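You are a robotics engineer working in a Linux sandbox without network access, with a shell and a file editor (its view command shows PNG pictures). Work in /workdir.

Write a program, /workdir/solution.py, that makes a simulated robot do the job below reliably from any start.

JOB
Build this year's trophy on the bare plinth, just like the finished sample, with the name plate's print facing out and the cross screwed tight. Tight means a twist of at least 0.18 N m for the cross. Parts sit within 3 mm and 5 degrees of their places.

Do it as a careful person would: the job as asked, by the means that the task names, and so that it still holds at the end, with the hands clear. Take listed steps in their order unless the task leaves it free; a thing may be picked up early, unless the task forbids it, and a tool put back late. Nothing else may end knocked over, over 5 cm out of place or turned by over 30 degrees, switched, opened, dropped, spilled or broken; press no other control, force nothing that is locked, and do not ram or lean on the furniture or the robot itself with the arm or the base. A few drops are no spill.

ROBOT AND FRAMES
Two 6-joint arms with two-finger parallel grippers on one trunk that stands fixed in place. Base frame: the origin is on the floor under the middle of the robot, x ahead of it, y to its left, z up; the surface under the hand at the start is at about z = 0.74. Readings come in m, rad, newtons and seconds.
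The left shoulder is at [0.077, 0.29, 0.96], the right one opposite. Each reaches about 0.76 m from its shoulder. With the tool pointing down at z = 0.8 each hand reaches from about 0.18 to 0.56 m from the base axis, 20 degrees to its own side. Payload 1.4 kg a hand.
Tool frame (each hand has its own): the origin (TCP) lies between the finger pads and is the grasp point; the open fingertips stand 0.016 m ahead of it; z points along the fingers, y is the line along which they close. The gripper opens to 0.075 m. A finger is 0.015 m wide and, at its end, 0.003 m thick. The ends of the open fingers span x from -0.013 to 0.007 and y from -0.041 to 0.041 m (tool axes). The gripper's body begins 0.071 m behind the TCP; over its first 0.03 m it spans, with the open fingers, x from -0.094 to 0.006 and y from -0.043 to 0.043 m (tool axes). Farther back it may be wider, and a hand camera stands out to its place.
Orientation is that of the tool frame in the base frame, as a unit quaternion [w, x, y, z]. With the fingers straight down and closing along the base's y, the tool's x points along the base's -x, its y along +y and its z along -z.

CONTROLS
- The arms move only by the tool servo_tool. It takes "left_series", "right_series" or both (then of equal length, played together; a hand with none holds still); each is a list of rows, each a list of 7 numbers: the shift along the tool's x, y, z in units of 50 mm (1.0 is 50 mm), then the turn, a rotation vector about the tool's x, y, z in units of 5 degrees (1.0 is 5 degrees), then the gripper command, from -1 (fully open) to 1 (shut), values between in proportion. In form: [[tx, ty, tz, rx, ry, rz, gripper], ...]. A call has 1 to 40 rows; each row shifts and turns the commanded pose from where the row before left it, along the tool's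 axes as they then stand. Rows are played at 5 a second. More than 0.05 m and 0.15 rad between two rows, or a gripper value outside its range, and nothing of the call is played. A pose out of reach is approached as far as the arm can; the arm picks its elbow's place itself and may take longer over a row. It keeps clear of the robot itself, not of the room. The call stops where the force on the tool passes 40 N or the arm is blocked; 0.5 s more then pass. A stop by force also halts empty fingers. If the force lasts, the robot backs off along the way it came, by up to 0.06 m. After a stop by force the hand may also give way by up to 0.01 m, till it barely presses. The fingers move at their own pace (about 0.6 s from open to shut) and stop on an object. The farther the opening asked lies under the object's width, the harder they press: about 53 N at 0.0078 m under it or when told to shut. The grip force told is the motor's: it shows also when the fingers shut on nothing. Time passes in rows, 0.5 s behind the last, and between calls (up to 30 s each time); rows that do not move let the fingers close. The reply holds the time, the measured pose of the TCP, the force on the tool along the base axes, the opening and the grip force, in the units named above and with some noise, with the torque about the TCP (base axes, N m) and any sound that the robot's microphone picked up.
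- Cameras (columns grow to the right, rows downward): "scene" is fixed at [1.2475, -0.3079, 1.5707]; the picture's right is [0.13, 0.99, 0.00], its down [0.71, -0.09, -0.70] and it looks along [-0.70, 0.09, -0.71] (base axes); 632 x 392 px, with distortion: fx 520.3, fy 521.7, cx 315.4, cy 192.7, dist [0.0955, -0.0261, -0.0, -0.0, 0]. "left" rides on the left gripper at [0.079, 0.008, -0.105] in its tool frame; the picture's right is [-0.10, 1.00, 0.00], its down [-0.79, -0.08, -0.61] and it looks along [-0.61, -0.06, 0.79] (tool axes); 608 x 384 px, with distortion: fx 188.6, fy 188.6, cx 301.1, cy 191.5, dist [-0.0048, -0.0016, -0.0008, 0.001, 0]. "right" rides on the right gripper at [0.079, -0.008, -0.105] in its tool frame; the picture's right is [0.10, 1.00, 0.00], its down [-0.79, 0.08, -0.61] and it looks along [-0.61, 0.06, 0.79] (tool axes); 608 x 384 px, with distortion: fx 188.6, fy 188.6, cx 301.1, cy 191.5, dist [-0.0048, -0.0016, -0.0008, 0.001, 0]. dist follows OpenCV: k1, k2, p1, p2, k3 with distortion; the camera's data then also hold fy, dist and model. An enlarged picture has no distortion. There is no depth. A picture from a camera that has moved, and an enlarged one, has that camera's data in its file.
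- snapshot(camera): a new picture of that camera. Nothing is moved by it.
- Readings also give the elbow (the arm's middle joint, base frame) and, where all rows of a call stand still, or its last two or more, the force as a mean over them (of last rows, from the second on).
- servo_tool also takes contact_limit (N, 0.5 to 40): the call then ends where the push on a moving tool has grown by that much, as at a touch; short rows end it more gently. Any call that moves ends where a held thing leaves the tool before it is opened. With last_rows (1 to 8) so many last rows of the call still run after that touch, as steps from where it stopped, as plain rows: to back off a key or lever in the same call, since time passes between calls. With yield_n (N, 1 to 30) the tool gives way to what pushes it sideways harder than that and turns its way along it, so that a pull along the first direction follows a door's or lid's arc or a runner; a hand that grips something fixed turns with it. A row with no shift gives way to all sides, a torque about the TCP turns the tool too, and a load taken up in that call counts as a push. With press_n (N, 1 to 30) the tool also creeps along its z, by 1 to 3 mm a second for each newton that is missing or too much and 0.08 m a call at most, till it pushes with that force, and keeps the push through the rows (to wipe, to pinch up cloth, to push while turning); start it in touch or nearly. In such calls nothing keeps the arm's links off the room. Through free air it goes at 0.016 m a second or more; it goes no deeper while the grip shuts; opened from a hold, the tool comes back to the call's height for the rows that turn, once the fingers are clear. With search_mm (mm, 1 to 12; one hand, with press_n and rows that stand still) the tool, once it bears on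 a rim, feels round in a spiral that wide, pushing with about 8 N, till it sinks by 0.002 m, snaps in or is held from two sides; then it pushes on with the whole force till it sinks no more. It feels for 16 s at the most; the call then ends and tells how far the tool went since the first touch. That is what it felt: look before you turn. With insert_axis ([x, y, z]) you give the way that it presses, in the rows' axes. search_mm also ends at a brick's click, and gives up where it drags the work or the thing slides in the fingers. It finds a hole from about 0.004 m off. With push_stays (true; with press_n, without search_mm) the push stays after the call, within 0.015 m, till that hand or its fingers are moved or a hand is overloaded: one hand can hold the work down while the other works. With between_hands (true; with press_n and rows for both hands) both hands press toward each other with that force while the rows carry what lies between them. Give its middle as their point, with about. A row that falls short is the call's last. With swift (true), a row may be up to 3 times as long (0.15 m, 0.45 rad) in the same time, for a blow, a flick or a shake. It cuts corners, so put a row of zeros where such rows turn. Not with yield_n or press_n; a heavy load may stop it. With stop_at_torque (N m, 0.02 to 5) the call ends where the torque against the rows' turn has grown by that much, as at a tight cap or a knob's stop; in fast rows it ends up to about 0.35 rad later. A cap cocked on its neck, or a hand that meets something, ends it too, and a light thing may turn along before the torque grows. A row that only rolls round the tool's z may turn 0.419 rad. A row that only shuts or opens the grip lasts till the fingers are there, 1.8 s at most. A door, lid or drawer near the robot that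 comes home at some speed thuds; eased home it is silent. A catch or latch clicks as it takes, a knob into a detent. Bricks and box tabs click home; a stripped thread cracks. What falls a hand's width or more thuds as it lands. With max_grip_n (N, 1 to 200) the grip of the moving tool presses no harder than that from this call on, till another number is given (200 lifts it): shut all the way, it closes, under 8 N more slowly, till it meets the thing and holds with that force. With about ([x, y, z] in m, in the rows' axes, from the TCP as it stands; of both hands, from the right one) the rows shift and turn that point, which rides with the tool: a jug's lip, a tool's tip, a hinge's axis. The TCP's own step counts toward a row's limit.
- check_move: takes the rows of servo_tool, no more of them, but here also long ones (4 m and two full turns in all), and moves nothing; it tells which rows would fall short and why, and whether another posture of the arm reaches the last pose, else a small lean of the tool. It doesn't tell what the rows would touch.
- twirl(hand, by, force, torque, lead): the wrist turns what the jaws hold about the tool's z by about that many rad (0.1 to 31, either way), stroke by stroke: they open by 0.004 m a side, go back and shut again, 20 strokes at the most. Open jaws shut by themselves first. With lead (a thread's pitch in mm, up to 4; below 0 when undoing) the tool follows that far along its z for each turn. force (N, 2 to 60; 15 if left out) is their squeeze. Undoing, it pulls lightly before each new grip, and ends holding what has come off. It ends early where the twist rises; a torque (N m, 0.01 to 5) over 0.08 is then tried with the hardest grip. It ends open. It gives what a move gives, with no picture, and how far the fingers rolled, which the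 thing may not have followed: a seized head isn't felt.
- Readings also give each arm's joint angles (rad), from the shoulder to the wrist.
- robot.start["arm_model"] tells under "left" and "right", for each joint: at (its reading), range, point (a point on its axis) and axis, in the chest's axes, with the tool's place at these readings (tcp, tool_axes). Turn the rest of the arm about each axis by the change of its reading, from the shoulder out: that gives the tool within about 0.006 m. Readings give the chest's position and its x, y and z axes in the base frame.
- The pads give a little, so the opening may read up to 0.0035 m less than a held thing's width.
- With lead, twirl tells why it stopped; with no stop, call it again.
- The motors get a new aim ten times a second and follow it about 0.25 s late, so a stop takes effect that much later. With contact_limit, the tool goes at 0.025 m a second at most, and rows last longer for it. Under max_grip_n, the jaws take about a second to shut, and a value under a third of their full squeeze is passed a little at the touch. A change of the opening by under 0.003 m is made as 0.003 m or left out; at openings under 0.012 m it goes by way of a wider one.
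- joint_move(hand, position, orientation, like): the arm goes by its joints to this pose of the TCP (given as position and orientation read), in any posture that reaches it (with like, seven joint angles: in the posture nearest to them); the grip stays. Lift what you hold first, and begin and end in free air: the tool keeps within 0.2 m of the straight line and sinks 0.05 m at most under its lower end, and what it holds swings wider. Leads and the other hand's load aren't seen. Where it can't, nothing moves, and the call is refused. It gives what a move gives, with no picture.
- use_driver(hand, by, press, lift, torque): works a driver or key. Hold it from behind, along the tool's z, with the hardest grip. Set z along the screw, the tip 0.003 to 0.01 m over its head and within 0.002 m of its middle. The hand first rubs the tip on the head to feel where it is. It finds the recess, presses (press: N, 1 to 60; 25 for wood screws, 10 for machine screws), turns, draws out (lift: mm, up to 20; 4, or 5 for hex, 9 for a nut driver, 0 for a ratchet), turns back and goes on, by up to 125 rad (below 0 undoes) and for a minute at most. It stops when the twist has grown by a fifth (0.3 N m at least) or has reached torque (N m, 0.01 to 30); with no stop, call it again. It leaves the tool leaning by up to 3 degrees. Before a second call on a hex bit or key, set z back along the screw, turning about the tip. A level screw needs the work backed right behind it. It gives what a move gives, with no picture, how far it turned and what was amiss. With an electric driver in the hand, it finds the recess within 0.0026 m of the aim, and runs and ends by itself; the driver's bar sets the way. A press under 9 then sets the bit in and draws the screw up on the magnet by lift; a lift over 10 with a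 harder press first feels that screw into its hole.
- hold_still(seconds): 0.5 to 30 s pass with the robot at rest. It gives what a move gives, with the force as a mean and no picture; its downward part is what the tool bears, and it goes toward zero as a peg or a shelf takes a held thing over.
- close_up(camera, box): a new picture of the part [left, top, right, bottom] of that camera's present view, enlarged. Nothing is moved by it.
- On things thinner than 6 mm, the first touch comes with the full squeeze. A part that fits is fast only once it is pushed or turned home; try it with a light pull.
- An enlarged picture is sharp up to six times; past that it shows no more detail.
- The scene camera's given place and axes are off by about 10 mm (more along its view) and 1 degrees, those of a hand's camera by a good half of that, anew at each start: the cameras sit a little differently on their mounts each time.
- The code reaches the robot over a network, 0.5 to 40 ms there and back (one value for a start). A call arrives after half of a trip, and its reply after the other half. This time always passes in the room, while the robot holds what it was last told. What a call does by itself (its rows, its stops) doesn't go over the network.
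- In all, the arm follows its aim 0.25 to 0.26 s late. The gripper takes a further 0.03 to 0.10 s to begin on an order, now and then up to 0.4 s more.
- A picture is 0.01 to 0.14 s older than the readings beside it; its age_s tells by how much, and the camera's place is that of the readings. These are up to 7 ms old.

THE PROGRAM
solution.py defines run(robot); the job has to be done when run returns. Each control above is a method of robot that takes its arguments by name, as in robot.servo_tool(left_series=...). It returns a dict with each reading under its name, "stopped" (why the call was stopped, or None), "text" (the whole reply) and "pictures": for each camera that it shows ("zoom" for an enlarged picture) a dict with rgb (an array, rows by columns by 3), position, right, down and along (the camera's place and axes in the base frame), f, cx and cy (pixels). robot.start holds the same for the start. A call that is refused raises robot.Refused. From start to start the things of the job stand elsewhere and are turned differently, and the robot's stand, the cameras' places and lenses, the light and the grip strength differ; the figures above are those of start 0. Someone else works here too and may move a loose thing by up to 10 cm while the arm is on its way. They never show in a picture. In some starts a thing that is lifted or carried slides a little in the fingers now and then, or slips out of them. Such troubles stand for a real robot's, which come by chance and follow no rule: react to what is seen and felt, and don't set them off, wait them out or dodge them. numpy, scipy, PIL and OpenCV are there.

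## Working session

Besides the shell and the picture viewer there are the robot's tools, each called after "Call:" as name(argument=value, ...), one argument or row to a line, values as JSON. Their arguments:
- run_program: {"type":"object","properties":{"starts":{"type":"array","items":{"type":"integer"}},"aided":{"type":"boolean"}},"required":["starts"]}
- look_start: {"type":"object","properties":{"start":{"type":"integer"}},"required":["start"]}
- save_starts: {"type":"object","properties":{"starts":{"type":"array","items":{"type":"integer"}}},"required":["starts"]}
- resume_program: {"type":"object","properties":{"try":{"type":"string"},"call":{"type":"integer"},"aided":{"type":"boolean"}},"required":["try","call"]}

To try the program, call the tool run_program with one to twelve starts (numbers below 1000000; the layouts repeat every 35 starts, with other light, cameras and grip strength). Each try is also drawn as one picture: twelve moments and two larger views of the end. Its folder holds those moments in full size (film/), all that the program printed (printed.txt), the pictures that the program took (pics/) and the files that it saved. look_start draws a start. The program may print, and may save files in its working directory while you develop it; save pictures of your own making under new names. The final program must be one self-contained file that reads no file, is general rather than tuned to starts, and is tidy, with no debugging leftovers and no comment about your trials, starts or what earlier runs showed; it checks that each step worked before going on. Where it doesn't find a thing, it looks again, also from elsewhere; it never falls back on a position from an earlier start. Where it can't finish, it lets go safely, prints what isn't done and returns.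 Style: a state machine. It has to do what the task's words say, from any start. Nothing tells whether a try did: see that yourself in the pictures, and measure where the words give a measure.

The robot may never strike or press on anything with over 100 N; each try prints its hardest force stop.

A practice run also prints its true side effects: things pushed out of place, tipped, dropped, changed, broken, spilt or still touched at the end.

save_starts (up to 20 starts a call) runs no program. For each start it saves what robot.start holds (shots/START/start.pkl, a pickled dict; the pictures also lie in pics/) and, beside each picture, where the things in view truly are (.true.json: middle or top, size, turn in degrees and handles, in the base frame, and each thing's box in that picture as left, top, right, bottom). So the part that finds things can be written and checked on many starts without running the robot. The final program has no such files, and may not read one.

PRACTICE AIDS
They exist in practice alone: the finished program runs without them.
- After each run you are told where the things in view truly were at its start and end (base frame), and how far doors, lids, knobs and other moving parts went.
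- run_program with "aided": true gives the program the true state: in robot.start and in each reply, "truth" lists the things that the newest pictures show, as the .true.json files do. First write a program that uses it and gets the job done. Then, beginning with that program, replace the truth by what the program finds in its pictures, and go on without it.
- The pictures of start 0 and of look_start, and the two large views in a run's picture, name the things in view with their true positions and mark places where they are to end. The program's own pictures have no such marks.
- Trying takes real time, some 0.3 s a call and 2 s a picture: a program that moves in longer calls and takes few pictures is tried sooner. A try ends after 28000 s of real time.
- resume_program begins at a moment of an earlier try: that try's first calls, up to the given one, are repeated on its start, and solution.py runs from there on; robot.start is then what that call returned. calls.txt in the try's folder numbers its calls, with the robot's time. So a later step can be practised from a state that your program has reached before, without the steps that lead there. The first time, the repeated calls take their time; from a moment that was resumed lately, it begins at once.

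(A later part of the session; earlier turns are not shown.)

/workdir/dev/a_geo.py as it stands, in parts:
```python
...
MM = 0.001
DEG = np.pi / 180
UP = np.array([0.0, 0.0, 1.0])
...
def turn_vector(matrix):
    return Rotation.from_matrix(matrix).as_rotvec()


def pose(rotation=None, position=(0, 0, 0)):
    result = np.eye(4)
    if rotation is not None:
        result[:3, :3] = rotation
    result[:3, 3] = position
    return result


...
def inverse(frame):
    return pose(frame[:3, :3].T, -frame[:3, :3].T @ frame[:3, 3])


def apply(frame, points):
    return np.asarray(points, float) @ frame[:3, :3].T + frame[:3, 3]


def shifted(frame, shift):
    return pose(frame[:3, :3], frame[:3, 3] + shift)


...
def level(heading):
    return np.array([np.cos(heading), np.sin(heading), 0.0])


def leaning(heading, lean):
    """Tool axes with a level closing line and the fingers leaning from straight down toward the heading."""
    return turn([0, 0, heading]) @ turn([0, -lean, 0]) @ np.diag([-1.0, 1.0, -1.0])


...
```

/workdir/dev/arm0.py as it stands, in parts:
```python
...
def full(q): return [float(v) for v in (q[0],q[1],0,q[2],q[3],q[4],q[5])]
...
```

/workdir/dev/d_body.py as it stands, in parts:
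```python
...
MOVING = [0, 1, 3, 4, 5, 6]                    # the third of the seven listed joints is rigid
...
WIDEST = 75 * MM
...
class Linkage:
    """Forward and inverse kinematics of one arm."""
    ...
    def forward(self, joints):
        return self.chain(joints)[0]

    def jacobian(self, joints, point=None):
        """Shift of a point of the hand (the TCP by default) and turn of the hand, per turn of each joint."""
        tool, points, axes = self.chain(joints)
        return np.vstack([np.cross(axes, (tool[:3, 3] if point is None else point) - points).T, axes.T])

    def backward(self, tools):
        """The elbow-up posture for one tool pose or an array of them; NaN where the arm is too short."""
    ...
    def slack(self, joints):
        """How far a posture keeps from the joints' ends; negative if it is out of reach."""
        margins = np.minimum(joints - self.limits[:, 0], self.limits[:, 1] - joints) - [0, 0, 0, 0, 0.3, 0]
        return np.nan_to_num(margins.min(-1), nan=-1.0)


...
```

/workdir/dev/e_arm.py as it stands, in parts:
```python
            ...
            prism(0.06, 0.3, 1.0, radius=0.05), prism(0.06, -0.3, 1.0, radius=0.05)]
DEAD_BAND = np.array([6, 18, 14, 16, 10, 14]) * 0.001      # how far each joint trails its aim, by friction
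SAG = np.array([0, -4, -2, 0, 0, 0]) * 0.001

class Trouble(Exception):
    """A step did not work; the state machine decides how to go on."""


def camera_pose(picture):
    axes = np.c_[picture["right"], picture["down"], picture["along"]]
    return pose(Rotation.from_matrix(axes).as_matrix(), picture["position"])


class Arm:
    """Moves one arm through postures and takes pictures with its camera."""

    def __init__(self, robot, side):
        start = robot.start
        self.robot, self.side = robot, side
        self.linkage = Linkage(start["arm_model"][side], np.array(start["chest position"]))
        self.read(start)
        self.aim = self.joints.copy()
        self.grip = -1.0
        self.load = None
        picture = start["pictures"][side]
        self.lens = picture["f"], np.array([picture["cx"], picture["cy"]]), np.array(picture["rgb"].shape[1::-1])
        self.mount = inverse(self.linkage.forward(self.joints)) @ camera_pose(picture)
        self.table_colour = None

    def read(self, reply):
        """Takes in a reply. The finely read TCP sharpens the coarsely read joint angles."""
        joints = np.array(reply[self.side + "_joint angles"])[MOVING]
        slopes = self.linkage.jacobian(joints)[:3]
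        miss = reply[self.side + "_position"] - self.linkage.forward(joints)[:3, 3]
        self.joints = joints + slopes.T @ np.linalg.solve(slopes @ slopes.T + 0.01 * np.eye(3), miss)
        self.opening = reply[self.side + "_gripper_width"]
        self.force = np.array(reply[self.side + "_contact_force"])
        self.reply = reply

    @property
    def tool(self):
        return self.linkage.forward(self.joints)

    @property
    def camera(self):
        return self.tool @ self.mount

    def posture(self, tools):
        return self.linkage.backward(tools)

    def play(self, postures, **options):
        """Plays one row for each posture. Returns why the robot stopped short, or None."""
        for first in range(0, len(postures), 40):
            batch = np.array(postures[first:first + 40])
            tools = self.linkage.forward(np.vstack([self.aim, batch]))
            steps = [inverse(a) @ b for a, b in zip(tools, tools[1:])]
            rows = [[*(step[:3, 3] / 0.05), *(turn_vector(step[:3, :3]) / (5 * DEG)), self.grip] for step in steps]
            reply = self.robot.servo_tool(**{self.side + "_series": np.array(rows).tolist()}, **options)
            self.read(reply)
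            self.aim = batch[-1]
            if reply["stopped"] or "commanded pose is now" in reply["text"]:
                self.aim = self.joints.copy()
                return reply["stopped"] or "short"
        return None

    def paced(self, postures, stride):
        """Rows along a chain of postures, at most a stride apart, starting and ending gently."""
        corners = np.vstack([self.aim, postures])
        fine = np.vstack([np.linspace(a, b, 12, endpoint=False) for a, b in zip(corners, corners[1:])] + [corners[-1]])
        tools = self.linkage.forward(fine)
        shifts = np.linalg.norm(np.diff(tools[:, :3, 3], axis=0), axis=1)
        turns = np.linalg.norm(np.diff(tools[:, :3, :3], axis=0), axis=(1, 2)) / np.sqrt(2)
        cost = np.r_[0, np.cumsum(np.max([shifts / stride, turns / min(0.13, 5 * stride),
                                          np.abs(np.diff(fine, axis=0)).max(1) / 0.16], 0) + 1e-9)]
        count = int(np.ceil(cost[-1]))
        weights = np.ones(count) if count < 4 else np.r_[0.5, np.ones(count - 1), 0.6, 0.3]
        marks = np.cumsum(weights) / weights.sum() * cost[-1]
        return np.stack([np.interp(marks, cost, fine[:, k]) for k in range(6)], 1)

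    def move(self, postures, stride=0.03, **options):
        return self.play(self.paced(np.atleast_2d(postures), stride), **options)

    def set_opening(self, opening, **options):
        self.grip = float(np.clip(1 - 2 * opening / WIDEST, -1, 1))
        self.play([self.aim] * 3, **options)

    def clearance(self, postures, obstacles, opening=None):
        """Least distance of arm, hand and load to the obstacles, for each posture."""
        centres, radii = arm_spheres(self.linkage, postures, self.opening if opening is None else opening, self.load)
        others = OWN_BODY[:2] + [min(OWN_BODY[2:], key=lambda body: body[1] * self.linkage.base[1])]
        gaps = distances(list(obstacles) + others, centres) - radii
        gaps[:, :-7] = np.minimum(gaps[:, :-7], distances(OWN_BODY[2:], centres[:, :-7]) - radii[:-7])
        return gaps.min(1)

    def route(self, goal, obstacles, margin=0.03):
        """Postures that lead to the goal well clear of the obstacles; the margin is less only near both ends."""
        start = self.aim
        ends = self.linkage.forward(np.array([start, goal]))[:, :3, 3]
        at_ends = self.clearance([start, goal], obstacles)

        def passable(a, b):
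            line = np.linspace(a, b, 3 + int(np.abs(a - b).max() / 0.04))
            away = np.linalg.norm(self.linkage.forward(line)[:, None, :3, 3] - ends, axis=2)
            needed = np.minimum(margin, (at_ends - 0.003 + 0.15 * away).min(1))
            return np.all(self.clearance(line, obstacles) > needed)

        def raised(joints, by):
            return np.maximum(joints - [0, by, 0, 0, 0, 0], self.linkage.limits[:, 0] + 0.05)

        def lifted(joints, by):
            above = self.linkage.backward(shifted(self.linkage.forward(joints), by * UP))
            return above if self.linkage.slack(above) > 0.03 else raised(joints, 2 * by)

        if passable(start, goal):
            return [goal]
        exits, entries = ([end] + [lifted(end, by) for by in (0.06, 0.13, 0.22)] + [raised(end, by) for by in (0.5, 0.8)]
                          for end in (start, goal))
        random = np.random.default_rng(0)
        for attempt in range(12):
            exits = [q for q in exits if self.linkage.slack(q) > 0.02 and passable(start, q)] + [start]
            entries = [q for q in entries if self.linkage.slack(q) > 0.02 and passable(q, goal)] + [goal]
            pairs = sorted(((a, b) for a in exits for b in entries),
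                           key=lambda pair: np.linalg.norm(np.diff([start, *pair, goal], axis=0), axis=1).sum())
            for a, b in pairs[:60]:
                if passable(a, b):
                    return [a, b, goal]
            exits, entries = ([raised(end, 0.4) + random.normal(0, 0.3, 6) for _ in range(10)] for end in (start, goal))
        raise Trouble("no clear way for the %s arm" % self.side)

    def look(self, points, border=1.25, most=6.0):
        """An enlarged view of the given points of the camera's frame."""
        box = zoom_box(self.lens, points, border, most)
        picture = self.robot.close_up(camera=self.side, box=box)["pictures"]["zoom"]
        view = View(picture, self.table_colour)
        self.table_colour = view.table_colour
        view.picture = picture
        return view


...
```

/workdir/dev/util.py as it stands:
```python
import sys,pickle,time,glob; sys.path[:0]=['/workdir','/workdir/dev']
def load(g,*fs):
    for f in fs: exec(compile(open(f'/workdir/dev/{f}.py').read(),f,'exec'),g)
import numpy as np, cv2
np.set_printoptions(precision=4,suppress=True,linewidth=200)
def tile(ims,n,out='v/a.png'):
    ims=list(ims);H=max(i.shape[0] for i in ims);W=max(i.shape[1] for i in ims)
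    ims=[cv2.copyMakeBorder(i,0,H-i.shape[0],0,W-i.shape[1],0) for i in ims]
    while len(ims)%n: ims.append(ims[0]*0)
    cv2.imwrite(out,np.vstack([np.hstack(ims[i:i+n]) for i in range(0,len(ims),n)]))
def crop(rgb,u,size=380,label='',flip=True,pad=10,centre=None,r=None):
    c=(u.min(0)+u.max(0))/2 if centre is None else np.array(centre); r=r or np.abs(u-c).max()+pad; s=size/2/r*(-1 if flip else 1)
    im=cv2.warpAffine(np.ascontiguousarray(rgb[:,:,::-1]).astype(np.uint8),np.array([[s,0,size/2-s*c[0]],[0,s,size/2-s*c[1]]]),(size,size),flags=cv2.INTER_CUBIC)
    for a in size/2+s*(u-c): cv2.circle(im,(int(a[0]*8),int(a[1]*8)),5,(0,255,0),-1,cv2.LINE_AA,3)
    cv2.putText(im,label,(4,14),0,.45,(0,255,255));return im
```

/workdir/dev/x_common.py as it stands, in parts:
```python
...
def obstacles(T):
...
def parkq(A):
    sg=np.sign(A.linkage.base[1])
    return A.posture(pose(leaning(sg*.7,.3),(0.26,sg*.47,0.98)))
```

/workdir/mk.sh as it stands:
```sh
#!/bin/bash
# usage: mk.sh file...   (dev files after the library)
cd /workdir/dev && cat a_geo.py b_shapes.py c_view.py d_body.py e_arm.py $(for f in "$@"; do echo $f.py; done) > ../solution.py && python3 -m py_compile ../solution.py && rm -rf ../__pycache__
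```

```bash
cd /workdir && cat > dev/t16.py <<'EOF'
from util import *
load(globals(),'a_geo','b_shapes','c_view','d_body','e_arm')
out,T,st,P=pickle.load(open('runs/009_start1/shots.pkl','rb'))
L=Linkage(st['arm_model']['right'],np.array(st['chest position']))
e=out[0]['pic'];print({k:v for k,v in e.items() if k!='rgb'})
print({k:v for k,v in st.items() if k not in('pictures','truth','text','arm_model')})
print(st['arm_model']['right'])
Pic=[e for e in out if 'pic' in e]
mount=inverse(L.forward(Pic[0]['q']))@camera_pose(Pic[0]['pic'])
for j in (0,1,4):
  for e in Pic:
    if e['j']==j: print(j,np.round((L.backward(camera_pose(e['pic'])@inverse(mount))-Pic[0]['q'])*1e3,1),np.round((e['q']-Pic[0]['q'])*1e3,1),np.round((e['aim']-Pic[0]['aim'])*1e3,1)[j])
EOF
python3 dev/t16.py; sed -n 20,24p runs/009_start1/calls.txt | cut -c1-600
```

```text
{'position': array([ 0.2053, -0.1756,  0.9435]), 'right': array([-0.7351,  0.6766, -0.0442]), 'down': array([0.1799, 0.2575, 0.9494]), 'along': array([ 0.6538,  0.6899, -0.3109]), 'f': 940.9, 'cx': 163.4, 'cy': 591.8, 'age_s': 0.095}
{'stopped': None, 'time': 0.0, 'left_position': [0.2898, 0.1669, 1.0114], 'left_orientation': [0.002, 0.006, 1.0, 0.003], 'left_contact_force': [0.1, -0.2, -0.4], 'left_ft_torque': [-0.04, -0.03, 0.02], 'left_gripper_width': 0.075, 'left_finger_force': 0.1, 'left_joint angles': [0.459, 0.131, 0.0, 1.56, 1.45, 1.58, 0.447], 'left_elbow': [0.1088, 0.276, 1.2221], 'right_position': [0.3207, -0.0852, 0.9661], 'right_orientation': [0.0, -0.009, 1.0, 0.0], 'right_contact_force': [-0.5, -0.8, -0.6], 'right_ft_torque': [0.01, -0.01, 0.03], 'right_gripper_width': 0.075, 'right_finger_force': 0.1, 'right_joint angles': [0.616, 0.393, 0.0, 1.408, 1.34, 1.571, 0.599], 'right_elbow': [0.159, -0.23, 1.2041], 'chest position':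 [0.0001, 0.0, 0.9601], 'chest axes': [[1.0, -0.0002, 0.0], [0.0002, 1.0, 0.0], [0.0, 0.0, 1.0]]}
{'at': [0.61593, 0.39252, 0.0, 1.40848, 1.34024, 1.57045, 0.59882], 'range': [[-2.58309, 3.01942], [-1.53589, 2.05949], [0.0, 0.0], [0.03491, 3.05433], [-1.53589, 1.53589], [0.03491, 3.10669], [-2.05949, 2.05949]], 'point': [[0.06, -0.3, -0.0409], [0.0763, -0.2884, 0.0], [0.0763, -0.2884, 0.0], [0.1587, -0.2301, 0.2439], [0.3646, -0.0844, 0.2464], [0.3969, -0.0616, 0.1725], [0.3647, -0.0844, 0.1371]], 'axis': [[0.0, 0.0, 1.0], [-0.5777, 0.8162, 0.0], [0.0, 0.0, 0.0], [-0.5777, 0.8162, 0.0], [-0.5777, 0.8162, 0.0], [-0.8162, -0.5777, -0.0004], [0.0001, 0.0004, -1.0]], 'slides': [False, False, False, False, False, False, False], 'tcp': [0.3207, -0.0851, 0.0061], 'tool_axes': [[-0.9999, -0.0172, -0.0001], [-0.0172, 0.9999, 0.0004], [0.0001, 0.0004, -1.0]]}
0 [-0.2  0.1 -0.2  0.1 -0.1 -0.3] [0. 0. 0. 0. 0. 0.] 0.0
0 [ 6.7  0.1  2.  -2.5  4.1  0.8] [ 6.5 -0.7  2.5 -2.2  4.3  1.9] 4.7
0 [12.   0.1  2.9 -2.7  3.7  0.4] [12.6  0.4  2.3 -2.5  3.7  0.1] 9.4
0 [14.7 -0.   2.2 -2.1  3.4 -0.6] [15.7  0.3  2.6 -2.7  4.2 -0. ] 14.0
0 [14.7 -0.2  2.8 -2.3  3.8 -0.3] [15.5  0.2  2.9 -2.3  4.3 -0.1] 9.4
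0 [13.   0.   3.  -2.4  3.7 -0.6] [13.8 -1.6  3.6 -1.6  4.1 -0. ] 4.7
0 [ 9.5 -1.   4.8 -2.9  3.5 -1.1] [10.6 -0.1  4.3 -1.9  3.7  0.1] 0.0
0 [ 9.4 -1.1  5.4 -3.   5.  -0.3] [10.4  0.1  4.4 -1.9  4.8  0.1] -4.7
0 [ 6.7 -1.1  5.4 -2.5  4.5 -1.1] [ 7.5 -0.3  5.3 -2.6  4.7  0.1] -9.4
0 [ 0.9  0.2  5.6 -4.2  4.9 -1. ] [ 1.4 -0.1  5.9 -4.2  5.3 -0.1] -14.0
0 [-4.6 -0.3  5.5 -4.1  4.8 -1.2] [-3.7 -1.   6.  -3.7  5.4 -0.1] -15.6
0 [-3.5 -0.6  5.8 -4.   5.1 -0.9] [-2.9 -0.9  6.2 -3.6  5.   0. ] -10.9
0 [-0.  -2.4  7.4 -3.7  6.  -0.3] [-0.1 -0.1  6.4 -3.8  5.1 -0. ] -6.2
0 [ 0.3 -2.4  7.4 -3.6  5.8 -0.8] [ 0.2 -0.1  6.4 -3.8  4.9  0. ] -1.6
0 [ 2.3 -2.5  7.5 -3.6  6.6 -0.1] [ 1.7 -0.9  7.3 -4.2  5.2 -0. ] 3.1
1 [ 2.7 -1.5  7.6 -3.8  5.7 -2.4] [ 4.1 -0.3  7.4 -4.6  6.4 -1.8] 3.5
1 [ 4.8  6.5  7.3 -4.2  7.4 -1.3] [ 4.7  7.2  7.4 -4.2  7.1 -0. ] 13.9
1 [ 4.6 12.4  7.7 -5.   7.3 -1.7] [ 4.8 10.7  7.8 -3.7  7.1 -0. ] 24.4
1 [ 5.4 18.   9.2 -6.7  7.2 -1.3] [ 5.2 19.   7.7 -6.4  6.9  0. ] 34.8
1 [ 3.5 21.1  7.6 -6.2  6.3 -0.9] [ 2.8 20.2  8.1 -5.7  5.1 -0. ] 24.4
1 [ 3.9 20.9  7.3 -6.1  6.5 -0.9] [ 3.9 19.6  8.  -5.4  6.5  0.1] 13.9
1 [ 4.4 20.   7.6 -6.1  6.8 -1. ] [ 5.  19.5  7.8 -5.5  7.  -0. ] 3.5
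1 [ 4.8  5.6  8.3 -6.3  7.  -1.4] [ 5.7  6.2  8.1 -5.7  6.6  0.1] -7.0
1 [ 3.4 -7.8  8.6 -6.3  7.  -1.5] [ 3.3 -8.2  9.  -6.3  6.9  0. ] -17.4
1 [  4.7 -16.    9.1  -6.2   7.2  -1.2] [  5.1 -15.6   8.9  -6.1   6.9   0. ] -27.8
1 [  3.6 -26.6  12.5 -10.1   6.9  -1.4] [  3.2 -26.5  11.7  -8.9   6.9   0. ] -31.3
1 [  4.  -25.7  13.  -11.    6.3  -1.1] [  3.6 -26.1  12.9 -10.6   6.7   0.1] -20.9
1 [  5.9 -24.8  12.9 -10.7   7.6  -1.2] [  6.2 -25.   13.3 -10.9   7.4  -0.1] -10.4
1 [  5.8 -16.5  12.8 -10.6   7.9  -0.9] [  5.1 -16.3  13.2 -10.8   6.9   0. ] 0.0
1 [ 5.7 -8.4 12.6 -9.5  7.5 -0.9] [  4.6  -7.7  13.4 -10.5   7.2  -0.1] 10.4
4 [  4.4  -4.9  20.1 -20.    7.2  -1.5] [  4.1  -4.9  20.  -19.6   7.5  -2.1] 2.2
4 [  4.3  -4.8  20.  -19.9   8.4  -1.9] [  3.7  -4.9  20.  -19.7   8.6  -1.9] 8.8
4 [  5.3  -5.4  20.4 -19.4  14.7  -3.2] [  5.6  -5.   20.1 -19.5  14.8  -2.2] 15.4
4 [  4.7  -5.   19.8 -19.4  24.4  -2.4] [  5.5  -5.   19.9 -19.8  24.7  -1.9] 22.0
4 [  3.4  -5.2  19.9 -19.6  22.8  -2.5] [  4.2  -5.1  19.9 -19.6  23.4  -2.1] 15.4
4 [  7.7  -5.3  20.1 -19.5  24.4  -1.3] [  7.7  -4.8  20.  -19.8  24.6  -1.9] 8.8
4 [  6.1  -4.7  19.8 -19.8  18.3  -1.9] [  5.4  -4.8  20.  -19.8  17.8  -1.9] 2.2
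4 [  5.9  -4.5  20.  -20.   15.8  -1.8] [  5.9  -4.3  20.1 -19.9  15.5  -1.9] -4.4
4 [  5.8  -5.2  20.9 -20.4  12.4  -2.2] [  6.6  -5.   20.6 -20.2  12.2  -2.1] -11.0
4 [  5.9  -5.   20.1 -19.8   5.4  -2.5] [  6.5  -5.9  21.6 -20.6   5.3  -2.1] -17.6
4 [  5.4  -5.1  21.3 -20.7  -0.8  -2.4] [  6.5  -7.   21.7 -19.9   0.2  -2.1] -19.8
4 [  4.   -4.9  21.6 -20.9  -1.9  -2.7] [  4.7  -6.9  21.8 -19.8  -1.9  -2. ] -13.2
4 [  3.2  -5.9  21.2 -19.4  -0.7  -2.1] [  2.7  -7.   21.9 -19.7  -1.8  -2. ] -6.6
4 [  4.4  -5.7  20.7 -19.    0.8  -2.5] [  4.3  -6.4  21.4 -19.3   0.3  -2.1] 0.0
4 [  4.8  -6.   20.9 -18.9   2.5  -2.8] [  4.5  -5.8  21.5 -19.6   2.3  -2.1] 6.6
20 20.9 s close_up
21 21.6 s servo_tool
22 22.3 s servo_tool
23 23.1 s servo_tool
24 23.1 s close_up
```

```bash
cd /workdir && python3 - <<'EOF'
s=open('dev/e_arm.py').read()
a=s.index('DEAD_BAND =');b=s.index('class Trouble')
s=s[:a]+'''DEAD_BAND = np.array([6, 14, 13, 16, 10, 12]) * 0.001      # how far each joint trails its aim, by friction
PLAY = np.array([3.3, 1.5, 0.5, 0.4, 2.0, 1.2]) * 0.001      # how far each link trails its motor
JOINT_SETS = [np.array([bool(code >> bit & 1) for bit in range(6)]) for code in range(1, 64)]


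'''+s[b:]
a=s.index('class Arm');b=s.index('    def clearance')
s=s[:a]+'''class Arm:
    """Moves one arm through postures and takes pictures with its camera.

    Postures are true joint angles; motors and aim are angles as the robot reads and commands them.
    """

    def __init__(self, robot, side):
        start = robot.start
        self.robot, self.side = robot, side
        self.linkage = Linkage(start["arm_model"][side], np.array(start["chest position"]))
        self.offsets = np.zeros(6)      # true angles less read angles
        self.sag = np.zeros(6)          # how far the aim has to lead the motors against gravity
        self.read(start)
        self.aim = self.motors.copy()
        self.grip = -1.0
        self.load = None
        picture = start["pictures"][side]
        self.lens = picture["f"], np.array([picture["cx"], picture["cy"]]), np.array(picture["rgb"].shape[1::-1])
        self.mount = inverse(self.linkage.forward(self.motors)) @ camera_pose(picture)
        self.table_colour = None

    def read(self, reply):
        """Takes in a reply. The finely read TCP sharpens the coarsely read joint angles."""
        motors = np.array(reply[self.side + "_joint angles"])[MOVING]
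        slopes = self.linkage.jacobian(motors)[:3]
        miss = reply[self.side + "_position"] - self.linkage.forward(motors)[:3, 3]
        self.motors = motors + slopes.T @ np.linalg.solve(slopes @ slopes.T + 0.01 * np.eye(3), miss)
        self.opening = reply[self.side + "_gripper_width"]
        self.force = np.array(reply[self.side + "_contact_force"])
        self.reply = reply

    @property
    def strain(self):
        """How hard each motor pulls, in units of its friction."""
        return (self.aim - self.sag - self.motors) / DEAD_BAND

    @property
    def joints(self):
        return self.motors + self.offsets - PLAY * np.clip(1.5 * self.strain, -1, 1)

    @property
    def tool(self):
        return self.linkage.forward(self.joints)

    @property
    def camera(self):
        return self.tool @ self.mount

    def posture(self, tools):
        return self.linkage.backward(tools)

    def play(self, aims, **options):
        """Plays one row for each aim. Returns why the robot stopped short, or None."""
        for first in range(0, len(aims), 40):
            batch = np.array(aims[first:first + 40])
            tools = self.linkage.forward(np.vstack([self.aim, batch]))
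            steps = [inverse(a) @ b for a, b in zip(tools, tools[1:])]
            rows = [[*(step[:3, 3] / 0.05), *(turn_vector(step[:3, :3]) / (5 * DEG)), self.grip] for step in steps]
            reply = self.robot.servo_tool(**{self.side + "_series": np.array(rows).tolist()}, **options)
            self.read(reply)
            self.aim = batch[-1]
            if reply["stopped"] or "commanded pose is now" in reply["text"]:
                self.aim = self.motors.copy()
                return reply["stopped"] or "short"
        return None

    def paced(self, corners, stride):
        """Postures along a chain of postures, at most a stride apart, starting and ending gently."""
        fine = np.vstack([np.linspace(a, b, 12, endpoint=False) for a, b in zip(corners, corners[1:])] + [corners[-1]])
        tools = self.linkage.forward(fine)
        shifts = np.linalg.norm(np.diff(tools[:, :3, 3], axis=0), axis=1)
        turns = np.linalg.norm(np.diff(tools[:, :3, :3], axis=0), axis=(1, 2)) / np.sqrt(2)
        cost = np.r_[0, np.cumsum(np.max([shifts / stride, turns / min(0.12, 5 * stride),
                                          np.abs(np.diff(fine, axis=0)).max(1) / 0.16], 0) + 1e-9)]
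        count = int(np.ceil(cost[-1]))
        weights = np.ones(count) if count < 4 else np.r_[0.3, 0.7, np.ones(count - 1), 0.6, 0.3, 0.1]
        marks = np.cumsum(weights) / weights.sum() * cost[-1]
        return np.stack([np.interp(marks, cost, fine[:, k]) for k in range(6)], 1)

    def move(self, postures, stride=0.028, **options):
        """Goes through the postures, with each motor's aim leading by its friction."""
        reached, aim, aims = self.joints, self.aim, []
        for posture in self.paced(np.vstack([reached, postures]), stride):
            moves = np.abs(posture - reached) > 0.001
            lead = np.sign(posture - reached) * (DEAD_BAND + PLAY) + self.sag - self.offsets
            reached, aim = np.where(moves, posture, reached), np.where(moves, posture + lead, aim)
            aims.append(aim)
        moved = aim != self.aim
        stopped = self.play(aims + [aim], **options)
        if not stopped:
            self.sag += moved * np.clip(0.6 * (reached - self.joints), -0.006, 0.006)
        return stopped

    def settle(self, goal, tolerance, point=(0, 0, 0), tries=12):
        """Nudges single joints until a point of the hand and the hand's turn are within tolerance of the goal."""
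        tolerance = np.r_[tolerance, np.full(3, 0.02)]
        for count in range(tries):
            tool = self.tool
            miss = np.r_[apply(goal, point) - apply(tool, point), turn_vector(goal[:3, :3] @ tool[:3, :3].T)] / tolerance
            if np.linalg.norm(miss[:3]) < 1 and np.linalg.norm(miss[3:]) < 1.5:
                return count
            slopes = self.linkage.jacobian(self.joints, apply(tool, point)) / tolerance[:, None]
            options = []
            for used in JOINT_SETS:
                step = np.zeros(6)
                step[used] = np.linalg.lstsq(slopes[:, used], miss, rcond=None)[0]
                scatter = np.sum(np.square(slopes[:, used] * 0.0015))
                options.append((np.sum(np.square(miss - slopes @ step)) + scatter, step))
            step = min(options, key=lambda option: option[0])[1]
            if self.move(self.joints + np.sign(step) * np.maximum(np.abs(step), 0.0015), 0.004):
                break
        return -1

    def set_opening(self, opening, **options):
        self.grip = float(np.clip(1 - 2 * opening / WIDEST, -1, 1))
        self.play([self.aim] * 3, **options)

'''+s[b:]
s=s.replace("start = self.aim\n","start = self.joints\n")
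open('dev/e_arm.py','w').write(s)
EOF
cat > dev/e6.py <<'EOF'
def run(robot):
    As=[Arm(robot,h) for h in('left','right')];T={t['name']:t for t in robot.start['truth']};O=obstacles(T);out=[]
    def go(A,q): A.move(A.route(q,O))
    for A in As: go(A,parkq(A))
    rs=np.random.RandomState(0)
    for A in As:
        b=A.linkage.base;n=0
        while n<12:
            r=rs.uniform(.3,.58);h=rs.uniform(-.8,.3)*np.sign(b[1]);p=b+r*level(h);p[2]=.97 if n%2 else .80
            G=pose(leaning(h+rs.uniform(-.3,.3),.78),p);q=A.posture(G)
            if A.linkage.slack(q)<.1 or A.clearance(q,O)[0]<.03: continue
            n+=1;go(A,q);e0=(A.tool[:3,3]-p)/MM;dq=(A.joints-q)/MM
            c=A.settle(G,[.0005,.0005,.001]);e1=(A.tool[:3,3]-p)/MM
            G=shifted(G,np.r_[rs.randn(2)*.001,0]);c2=A.settle(G,[.0005,.0005,.002])
            t0=A.tool[:3,3];q=A.joints;q[1]+=.01/r;A.move(q,.003);d=(A.tool[:3,3]-t0)/MM
            G=A.tool;A.move(A.posture(np.array([shifted(G,-UP*k) for k in(.005,.01,.015)])),.004);d2=(A.tool-G)[:3,3]/MM
            print(e0.round(1),dq.round().astype(int),c,c2,'J2',d.round(1),'down',d2.round(1),'sag',(A.sag/MM).round().astype(int))
        go(A,parkq(A))
EOF
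./mk.sh x_common e6
```

```text
(no output)
```

Call:
run_program(
  starts=[1],
  aided=true,
)

```text
start 1: the program ran to its end; ended at 471 s after 344 calls; force stops 0; side effects: none; picture: runs/010_start1/film.png
truly, at the start (base frame, m): round foot middle [0.336, -0.229, 0.747], turned 10.0 degrees; large ring middle [0.239, -0.11, 0.745], turned -56.0 degrees; cone middle [0.274, 0.227, 0.753], turned 137.0 degrees; medium ring middle [0.553, -0.033, 0.745], turned 83.0 degrees; stem middle [0.251, 0.115, 0.757], turned 72.0 degrees; small ring middle [0.399, 0.208, 0.745], turned -176.0 degrees; collar middle [0.532, 0.142, 0.747], turned 3.0 degrees; neck middle [0.449, -0.253, 0.747], turned -14.0 degrees; crown middle [0.468, 0.121, 0.756], turned 98.0 degrees; name plate middle [0.534, -0.293, 0.76], turned -98.0 degrees; cross middle [0.262, -0.228, 0.748], turned 128.0 degrees; bare plinth middle [0.37, -0.01, 0.84], turned -90.0 degrees; plate holder middle [0.534, -0.293, 0.746], turned -98.0 degrees; sample sign middle [0.603, 0.28, 0.76], turned -90.0 degrees; finished trophy middle [0.676, 0.052, 0.857], turned -122.0 degrees
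truly, at the end (base frame, m): round foot middle [0.336, -0.229, 0.747], turned 10.0 degrees; large ring middle [0.239, -0.11, 0.745], turned -56.0 degrees; cone middle [0.274, 0.227, 0.753], turned 137.0 degrees; medium ring middle [0.553, -0.033, 0.745], turned 83.0 degrees; stem middle [0.251, 0.115, 0.757], turned 72.0 degrees; small ring middle [0.399, 0.208, 0.745], turned -176.0 degrees; collar middle [0.532, 0.142, 0.747], turned 3.0 degrees; neck middle [0.449, -0.253, 0.747], turned -14.0 degrees; crown middle [0.468, 0.121, 0.756], turned 98.0 degrees; name plate middle [0.534, -0.293, 0.76], turned -98.0 degrees; cross middle [0.262, -0.228, 0.748], turned 128.0 degrees; plate holder middle [0.534, -0.293, 0.746], turned -98.0 degrees
 -8. ] down [  1.1  -0.5 -11.4] sag [-1  3  1 -2 -1  0]
[-0.9  0.   0.3] [-1 -4  7 -5 -1 -1] -1 7 J2 [-0.3  1.6 -3.7] down [  1.7   1.1 -12.7] sag [ 0 10 -3  0  2 -1]
[ 1.4  0.6 -2.5] [ 1 14 -5  1  6 -1] 5 0 J2 [ -0.3  -2.  -10.4] down [ -0.3   0.3 -15. ] sag [-1 -1 -2  3 -3 -1]
[0.1 1.3 1.9] [-2 -7 -1  7  2  0] 5 9 J2 [-1.2 -0.1 -7. ] down [ -0.9   0.3 -16.2] sag [ 0  4 -3 -2  2 -1]
[-0.1  1.  -5.9] [-3 14 -3  3 -3  3] -1 5 J2 [ 0.1 -0.1 -4.2] down [  3.2   0.6 -10.9] sag [ 3  3 -3 -4  1 -5]
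[-1.4 -1.3  0.7] [ 6 -5  8 -9  2  0] 8 0 J2 [-4.6  1.6 -8.7] down [  2.3  -0.6 -12.5] sag [-2  3 -6 -1 -2 -4]
[ 0.5  1.  -0.5] [ 1  2 -2  4  8 -3] 11 11 J2 [ 1.8 -1.5 -9.2] down [  2.6  -1.5 -11. ] sag [-3 -5  3 -4 -3  0]
[-1.6 -0.2  0.7] [ 2 -8  7 -1  3  2] 11 6 J2 [ -6.4  -0.3 -10.1] down [  0.1  -0.1 -14.5] sag [-3  0 -6  3 -3 -8]
[0.5 0.7 4.4] [ -2  -2 -15  16   0  -2] 4 0 J2 [ 0.  -0.1 -6.8] down [  0.6  -1.1 -13.5] sag [-2  6  5 -7 -2 -2]
[-1.6  0.4 -1.3] [  0  -1  12 -13   3  -3] 6 10 J2 [-2.1 -0.2 -4.1] down [  0.1   0.2 -14.1] sag [-2  5  0 -5  0 -4]
[-0.3 -0.4 -2.8] [ 3  5  4 -5  5  3] 3 2 J2 [ 1.  -2.  -7.4] down [  2.5  -3.3 -11.2] sag [-4 -5  3 -6 -2 -3]
[-1.5  1.6  2.5] [ 4 -7  3  5  1  4] 7 0 J2 [-2.6 -1.  -8.4] down [  0.8   0.5 -14. ] sag [-2  8  3 -5 -2  1]
[ 0.4  0.3 -2.8] [ 1  8  1 -3  2  2] 9 6 J2 [ 0.7  0.2 -7.8] down [ -0.2   0.6 -15.4] sag [-3 -1  5 -4  2  2]
[-0.  -1.4  3.4] [ -3 -12  10  -4  -2   6] 3 2 J2 [-2.3 -1.9 -8.4] down [ -0.2  -0.1 -15.7] sag [ 0 10 -3  5  0 -2]
[ 0.2  0.3 -3.6] [ 3 13 -4  5  4  2] 3 1 J2 [ 0.4  0.2 -8.5] down [ -0.4  -0.2 -15.9] sag [-1  2 -4  5  0 -3]
[ 0.5  0.5 -0.1] [ 4  2 -3  3  6  5] 6 1 J2 [-3.9  1.1 -6.9] down [  1.2   0.1 -13. ] sag [-4  0 -1 -1 -1 -5]
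[ 0.1 -1.3  1.7] [-2 -1 -4  4 -1 -6] 4 5 J2 [ -0.4  -0.3 -10.2] down [  0.9   0.2 -12.9] sag [-4  7  4 -4 -1 -4]
[-1.  -0.7 -2.2] [-2  3  4 -4 -5  2] 7 2 J2 [ 0.6  1.4 -1. ] down [  1.8   0.9 -10.7] sag [-2  1  0  1 -2 -1]
[-1.3 -0.2 -6.9] [ 0 12  2  5 -3  1] 11 3 J2 [ -1.6   0.1 -10.8] down [  1.    1.  -11.3] sag [-3  1  5 -6 -3 -3]
[0.8 0.3 1.7] [ 0 -3  0 -1  0  1] 10 9 J2 [2.1 1.1 0.7] down [ 3.   0.4 -8.7] sag [-3  0  4 -8 -1 -3]
[-0.  -0.2 -9.6] [ 0 14  8 -8  0  1] 5 1 J2 [ 0.6 -0.2 -0.9] down [ -0.3  -0.8 -13.1] sag [-2 -1  3 -2 -1 -3]
[-1.2  1.8 -1.5] [ 6  2 -1  8  4  4] 2 6 J2 [-4.  -1.  -8.9] down [ -0.9  -0.4 -14.9] sag [-6 -2  1 -4 -4 -3]
[-0.5  0.1 -1.3] [ 1  1  4 -2 -1  0] -1 2 J2 [ 0.  -1.2 -8.3] down [  3.7   0.  -11.8] sag [-6 -9  3 -1 -2 -6]
```

```bash
cd /workdir && cat > dev/e7.py <<'EOF'
def run(robot):
    As=[Arm(robot,h) for h in('left','right')];T={t['name']:t for t in robot.start['truth']};O=obstacles(T);out=[]
    def go(A,q): A.move(A.route(q,O))
    for A in As: go(A,parkq(A))
    A=As[1];b=A.linkage.base;p=b+.45*level(0);p[2]=.96
    q=A.posture(pose(leaning(0,.78),p));go(A,q)
    def log(name,f,n=10):
        L=[]
        for i in range(n):
            f(i);L.append(np.r_[(np.array(A.reply['right_position'])-p)/MM,(A.aim-A.motors)/MM])
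        L=np.array(L);print(name)
        for k,c in enumerate('xyz123456'): print('  ',c,' '.join('%5.1f'%v for v in L[:,k]))
    log('zeros',lambda i:A.play([A.aim]))
    log('zeros10',lambda i:A.play([A.aim]*10),5)
    log('tiny roll',lambda i:A.play([A.aim+[0,0,0,0,0,.001*(-1)**i]]))
    A.play([q])
    log('centred tiny roll',lambda i:A.play([A.aim+[0,0,0,0,0,.001*(-1)**i]]))
    log('centred roll 30',lambda i:A.play([A.aim+[0,0,0,0,0,.03*(-1)**i]]))
    A.play([q])
    def dith(i):
        d=np.array([0,.03,-.03,.03,0,0])*(-1)**i;A.play([q+d]*3)
        A.play([q+DEAD_BAND*a*(-1)**k for k,a in enumerate(np.linspace(2.5,.6,16))]+[q])
    log('dither',dith)
    def dith2(i):
        d=np.array([0,.03,-.03,.03,0,0])*(-1)**i;A.play([q+d]*3)
        A.play([q+DEAD_BAND*a*(-1)**(k//2) for k,a in enumerate(np.linspace(1.7,.6,24))]+[q])
    log('dither slow',dith2)
    log('J2 down',lambda i:A.play([q+[0,.008*i,0,0,0,0]]),12)
    print(A.reply['text'])
EOF
./mk.sh x_common e7
```

```text
(no output)
```

Call:
run_program(
  starts=[1],
  aided=true,
)

```text
start 1: the program crashed; ended at 56 s after 52 calls; force stops 0; side effects: none; picture: runs/011_start1/film.png
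truly, at the start (base frame, m): round foot middle [0.336, -0.229, 0.747], turned 10.0 degrees; large ring middle [0.239, -0.11, 0.745], turned -56.0 degrees; cone middle [0.274, 0.227, 0.753], turned 137.0 degrees; medium ring middle [0.553, -0.033, 0.745], turned 83.0 degrees; stem middle [0.251, 0.115, 0.757], turned 72.0 degrees; small ring middle [0.399, 0.208, 0.745], turned -176.0 degrees; collar middle [0.532, 0.142, 0.747], turned 3.0 degrees; neck middle [0.449, -0.253, 0.747], turned -14.0 degrees; crown middle [0.468, 0.121, 0.756], turned 98.0 degrees; name plate middle [0.534, -0.293, 0.76], turned -98.0 degrees; cross middle [0.262, -0.228, 0.748], turned 128.0 degrees; bare plinth middle [0.37, -0.01, 0.84], turned -90.0 degrees; plate holder middle [0.534, -0.293, 0.746], turned -98.0 degrees; sample sign middle [0.603, 0.28, 0.76], turned -90.0 degrees; finished trophy middle [0.676, 0.052, 0.857], turned -122.0 degrees
truly, at the end (base frame, m): round foot middle [0.336, -0.229, 0.747], turned 10.0 degrees; large ring middle [0.239, -0.11, 0.745], turned -56.0 degrees; cone middle [0.274, 0.227, 0.753], turned 137.0 degrees; medium ring middle [0.553, -0.033, 0.745], turned 83.0 degrees; stem middle [0.251, 0.115, 0.757], turned 72.0 degrees; small ring middle [0.399, 0.208, 0.745], turned -176.0 degrees; collar middle [0.532, 0.142, 0.747], turned 3.0 degrees; neck middle [0.449, -0.253, 0.747], turned -14.0 degrees; crown middle [0.468, 0.121, 0.756], turned 98.0 degrees; name plate middle [0.534, -0.293, 0.76], turned -98.0 degrees; cross middle [0.262, -0.228, 0.748], turned 128.0 degrees; plate holder middle [0.534, -0.293, 0.746], turned -98.0 degrees; pencil middle [0.723, -0.494, 0.829], turned -29.0 degrees; pen middle [0.726, -0.525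, 0.815], turned 29.0 degrees; marker pen middle [0.753, -0.493, 0.811], turned 17.0 degrees; pen middle [0.775, -0.496, 0.815], turned -152.0 degrees
8.5  -8.3  -8.3  -8.3  -8.1
   4 -17.0 -15.4 -15.2 -15.2 -15.0 -15.0 -14.8 -14.8 -14.8 -14.6
   5   4.2   4.1   4.1   4.1   4.1   4.1   4.1   4.1   4.1   4.1
   6   6.0   5.1   6.1   5.1   6.1   5.1   6.1   5.1   6.1   5.1
centred tiny roll
   x   0.8   0.7   0.7   0.6   0.6   0.6   0.6   0.5   0.5   0.5
   y   2.0   2.0   1.9   1.9   1.9   1.9   1.8   1.8   1.8   1.7
   z   1.7   1.6   1.6   1.5   1.4   1.4   1.3   1.3   1.2   1.2
   1  -6.5  -6.2  -6.0  -6.0  -6.0  -6.0  -5.8  -5.8  -5.8  -5.6
   2   2.2   2.2   2.2   2.2   2.0   2.4   2.2   2.5   2.3   2.3
   3   1.0   0.8   0.8   0.6   0.5  -0.3  -0.3  -0.5  -0.5  -0.5
   4   2.5   2.4   2.4   2.2   2.2   3.0   3.1   2.9   2.9   2.9
   5  -7.4  -6.8  -6.9  -6.9  -6.9  -6.9  -6.9  -6.9  -6.9  -7.0
   6  -8.0  -9.1  -8.1  -9.1  -8.1  -9.1  -8.1  -9.1  -8.1  -9.1
centred roll 30
   x   0.4   0.4   0.4   0.4   0.4   0.4   0.4   0.4   0.4   0.4
   y   1.5   1.6   1.7   1.4   1.6   1.3   1.5   1.3   1.6   1.3
   z   1.3   1.3   1.3   1.4   1.4   1.4   1.4   1.3   1.3   1.3
   1  -3.6  -3.8  -3.7  -3.9  -3.7  -3.7  -3.6  -3.7  -3.7  -3.7
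   2   2.7   2.7   2.7   2.9   2.9   2.9   2.9   2.7   2.7   2.7
   3  -0.6  -0.6  -0.7  -0.6  -0.6  -0.6  -0.6  -0.6  -0.7  -0.6
   4   2.6   2.6   2.6   2.6   2.6   2.6   2.6   2.6   2.6   2.6
   5  -5.0  -4.9  -5.0  -4.9  -5.0  -5.0  -5.0  -5.0  -5.0  -5.0
   6  12.9 -17.1   8.9 -12.1  10.9 -12.1  12.9 -12.1  10.9 -12.1
Traceback (most recent call last):
  File "solution.py", line 649, in run
    log('dither',dith)
    ~~~^^^^^^^^^^^^^^^
  File "solution.py", line 636, in log
    f(i);L.append(np.r_[(np.array(A.reply['right_position'])-p)/MM,(A.aim-A.motors)/MM])
    ~^^^
  File "solution.py", line 648, in dith
    A.play([q+DEAD_BAND*a*(-1)**k for k,a in enumerate(np.linspace(2.5,.6,16))]+[q])
    ~~~~~~^^^^^^^^^^^^^^^^^^^^^^^^^^^^^^^^^^^^^^^^^^^^^^^^^^^^^^^^^^^^^^^^^^^^^^^^^^
  File "solution.py", line 491, in play
    reply = self.robot.servo_tool(**{self.side + "_series": np.array(rows).tolist()}, **options)
Refused: row 2 steps farther than a row can; nothing moved
```

```bash
cd /workdir && head -62 $(ls -d runs/* | tail -1)/printed.txt
```

```text
zeros
   x  -1.2  -1.2  -1.1  -1.0  -1.0  -0.9  -0.8  -0.8  -0.9  -0.8
   y   3.8   3.9   3.9   3.9   4.0   4.0   4.0   4.0   4.1   4.1
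   z   0.1   0.2   0.2   0.3   0.3   0.4   0.4   0.5   0.7   0.8
   1   1.7   1.5   1.6   1.6   1.4   1.1   1.1   1.1   0.9   0.9
   2  17.1  17.3  16.7  16.7  16.7  16.7  16.3  16.5  17.1  17.0
   3 -13.9 -13.9 -13.3 -13.1 -13.1 -12.9 -12.3 -12.3 -12.4 -12.1
   4 -17.0 -17.0 -17.1 -17.0 -17.0 -16.8 -17.0 -17.0 -17.3 -17.1
   5   5.4   5.5   5.4   5.4   5.5   4.9   4.9   4.9   5.0   4.9
   6   6.0   6.0   5.0   5.0   5.0   5.1   5.1   5.1   5.1   5.1
zeros10
   x  -0.6  -0.4  -0.2  -0.1   0.1
   y   4.2   4.2   4.2   4.3   4.3
   z   0.9   1.1   1.1   1.2   1.3
   1   0.7   0.4   0.4   0.3   0.3
   2  16.8  16.4  16.0  15.8  15.2
   3 -11.8 -10.6 -10.2  -9.8  -8.7
   4 -16.7 -17.2 -16.8 -16.8 -17.2
   5   5.0   4.1   4.1   4.2   4.2
   6   5.1   5.1   5.1   5.0   5.0
tiny roll
   x   0.2   0.4   0.5   0.5   0.6   0.6   0.7   0.7   0.7   0.8
   y   4.3   4.2   4.2   4.2   4.2   4.2   4.2   4.2   4.2   4.2
   z   1.4   1.5   1.6   1.6   1.6   1.6   1.6   1.7   1.7   1.7
   1   0.3   0.4   0.5   0.5   0.5   0.5   0.5   0.5   0.5   0.5
   2  15.1  15.2  15.2  15.2  15.0  15.0  14.8  15.0  15.0  14.8
   3  -8.4  -8.9  -8.6  -8.6  -8.5  -8.5  -8.3  -8.3  -8.3  -8.1
   4 -17.0 -15.4 -15.2 -15.2 -15.0 -15.0 -14.8 -14.8 -14.8 -14.6
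   5   4.2   4.1   4.1   4.1   4.1   4.1   4.1   4.1   4.1   4.1
   6   6.0   5.1   6.1   5.1   6.1   5.1   6.1   5.1   6.1   5.1
centred tiny roll
   x   0.8   0.7   0.7   0.6   0.6   0.6   0.6   0.5   0.5   0.5
   y   2.0   2.0   1.9   1.9   1.9   1.9   1.8   1.8   1.8   1.7
   z   1.7   1.6   1.6   1.5   1.4   1.4   1.3   1.3   1.2   1.2
   1  -6.5  -6.2  -6.0  -6.0  -6.0  -6.0  -5.8  -5.8  -5.8  -5.6
   2   2.2   2.2   2.2   2.2   2.0   2.4   2.2   2.5   2.3   2.3
   3   1.0   0.8   0.8   0.6   0.5  -0.3  -0.3  -0.5  -0.5  -0.5
   4   2.5   2.4   2.4   2.2   2.2   3.0   3.1   2.9   2.9   2.9
   5  -7.4  -6.8  -6.9  -6.9  -6.9  -6.9  -6.9  -6.9  -6.9  -7.0
   6  -8.0  -9.1  -8.1  -9.1  -8.1  -9.1  -8.1  -9.1  -8.1  -9.1
centred roll 30
   x   0.4   0.4   0.4   0.4   0.4   0.4   0.4   0.4   0.4   0.4
   y   1.5   1.6   1.7   1.4   1.6   1.3   1.5   1.3   1.6   1.3
   z   1.3   1.3   1.3   1.4   1.4   1.4   1.4   1.3   1.3   1.3
   1  -3.6  -3.8  -3.7  -3.9  -3.7  -3.7  -3.6  -3.7  -3.7  -3.7
   2   2.7   2.7   2.7   2.9   2.9   2.9   2.9   2.7   2.7   2.7
   3  -0.6  -0.6  -0.7  -0.6  -0.6  -0.6  -0.6  -0.6  -0.7  -0.6
   4   2.6   2.6   2.6   2.6   2.6   2.6   2.6   2.6   2.6   2.6
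   5  -5.0  -4.9  -5.0  -4.9  -5.0  -5.0  -5.0  -5.0  -5.0  -5.0
   6  12.9 -17.1   8.9 -12.1  10.9 -12.1  12.9 -12.1  10.9 -12.1
Traceback (most recent call last):
  File "solution.py", line 649, in run
    log('dither',dith)
    ~~~^^^^^^^^^^^^^^^
  File "solution.py", line 636, in log
    f(i);L.append(np.r_[(np.array(A.reply['right_position'])-p)/MM,(A.aim-A.motors)/MM])
    ~^^^
  File "solution.py", line 648, in dith
```

```bash
cd /workdir && cat > dev/e7.py <<'EOF'
def run(robot):
    As=[Arm(robot,h) for h in('left','right')];T={t['name']:t for t in robot.start['truth']};O=obstacles(T);out=[]
    def go(A,q): A.move(A.route(q,O))
    for A in As: go(A,parkq(A))
    A=As[1];b=A.linkage.base;p=b+.45*level(0);p[2]=.96
    q=A.posture(pose(leaning(0,.78),p));go(A,q)
    def log(name,f,n=10):
        L=[]
        for i in range(n):
            f(i);L.append(np.r_[(np.array(A.reply['right_position'])-p)/MM,(A.motors-q)/MM])
        L=np.array(L);print(name)
        for k,c in enumerate('xyz123456'): print('  ',c,' '.join('%5.1f'%v for v in L[:,k]))
    def dith(i):
        d=np.array([0,.03,-.03,.03,0,0])*(-1)**i;A.play([q+d]*3)
        A.play([q+DEAD_BAND*[1,1,-1,1,1,1]*a*(-1)**k for k,a in enumerate(np.linspace(2.5,.6,16))]+[q])
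    log('dither',dith,6)
    def dith2(i):
        d=np.array([0,.03,-.03,.03,0,0])*(-1)**i;A.play([q+d]*3)
        A.play([q+DEAD_BAND*[1,1,-1,1,1,1]*a*(-1)**(k//2) for k,a in enumerate(np.linspace(1.7,.6,24))]+[q])
    log('dither slow',dith2,6)
    log('J2 down',lambda i:A.play([q+[0,.0015*i,0,0,0,0]]),30)
    dith2(0)
    log('J2 down fast',lambda i:A.play([q+[0,.012*i,0,0,0,0]]),6)
    dith2(0)
    log('J5',lambda i:A.play([q+[0,0,0,0,.001*i,0]]),30)
    print(A.reply['text'])
EOF
./mk.sh x_common e7
```

```text
(no output)
```

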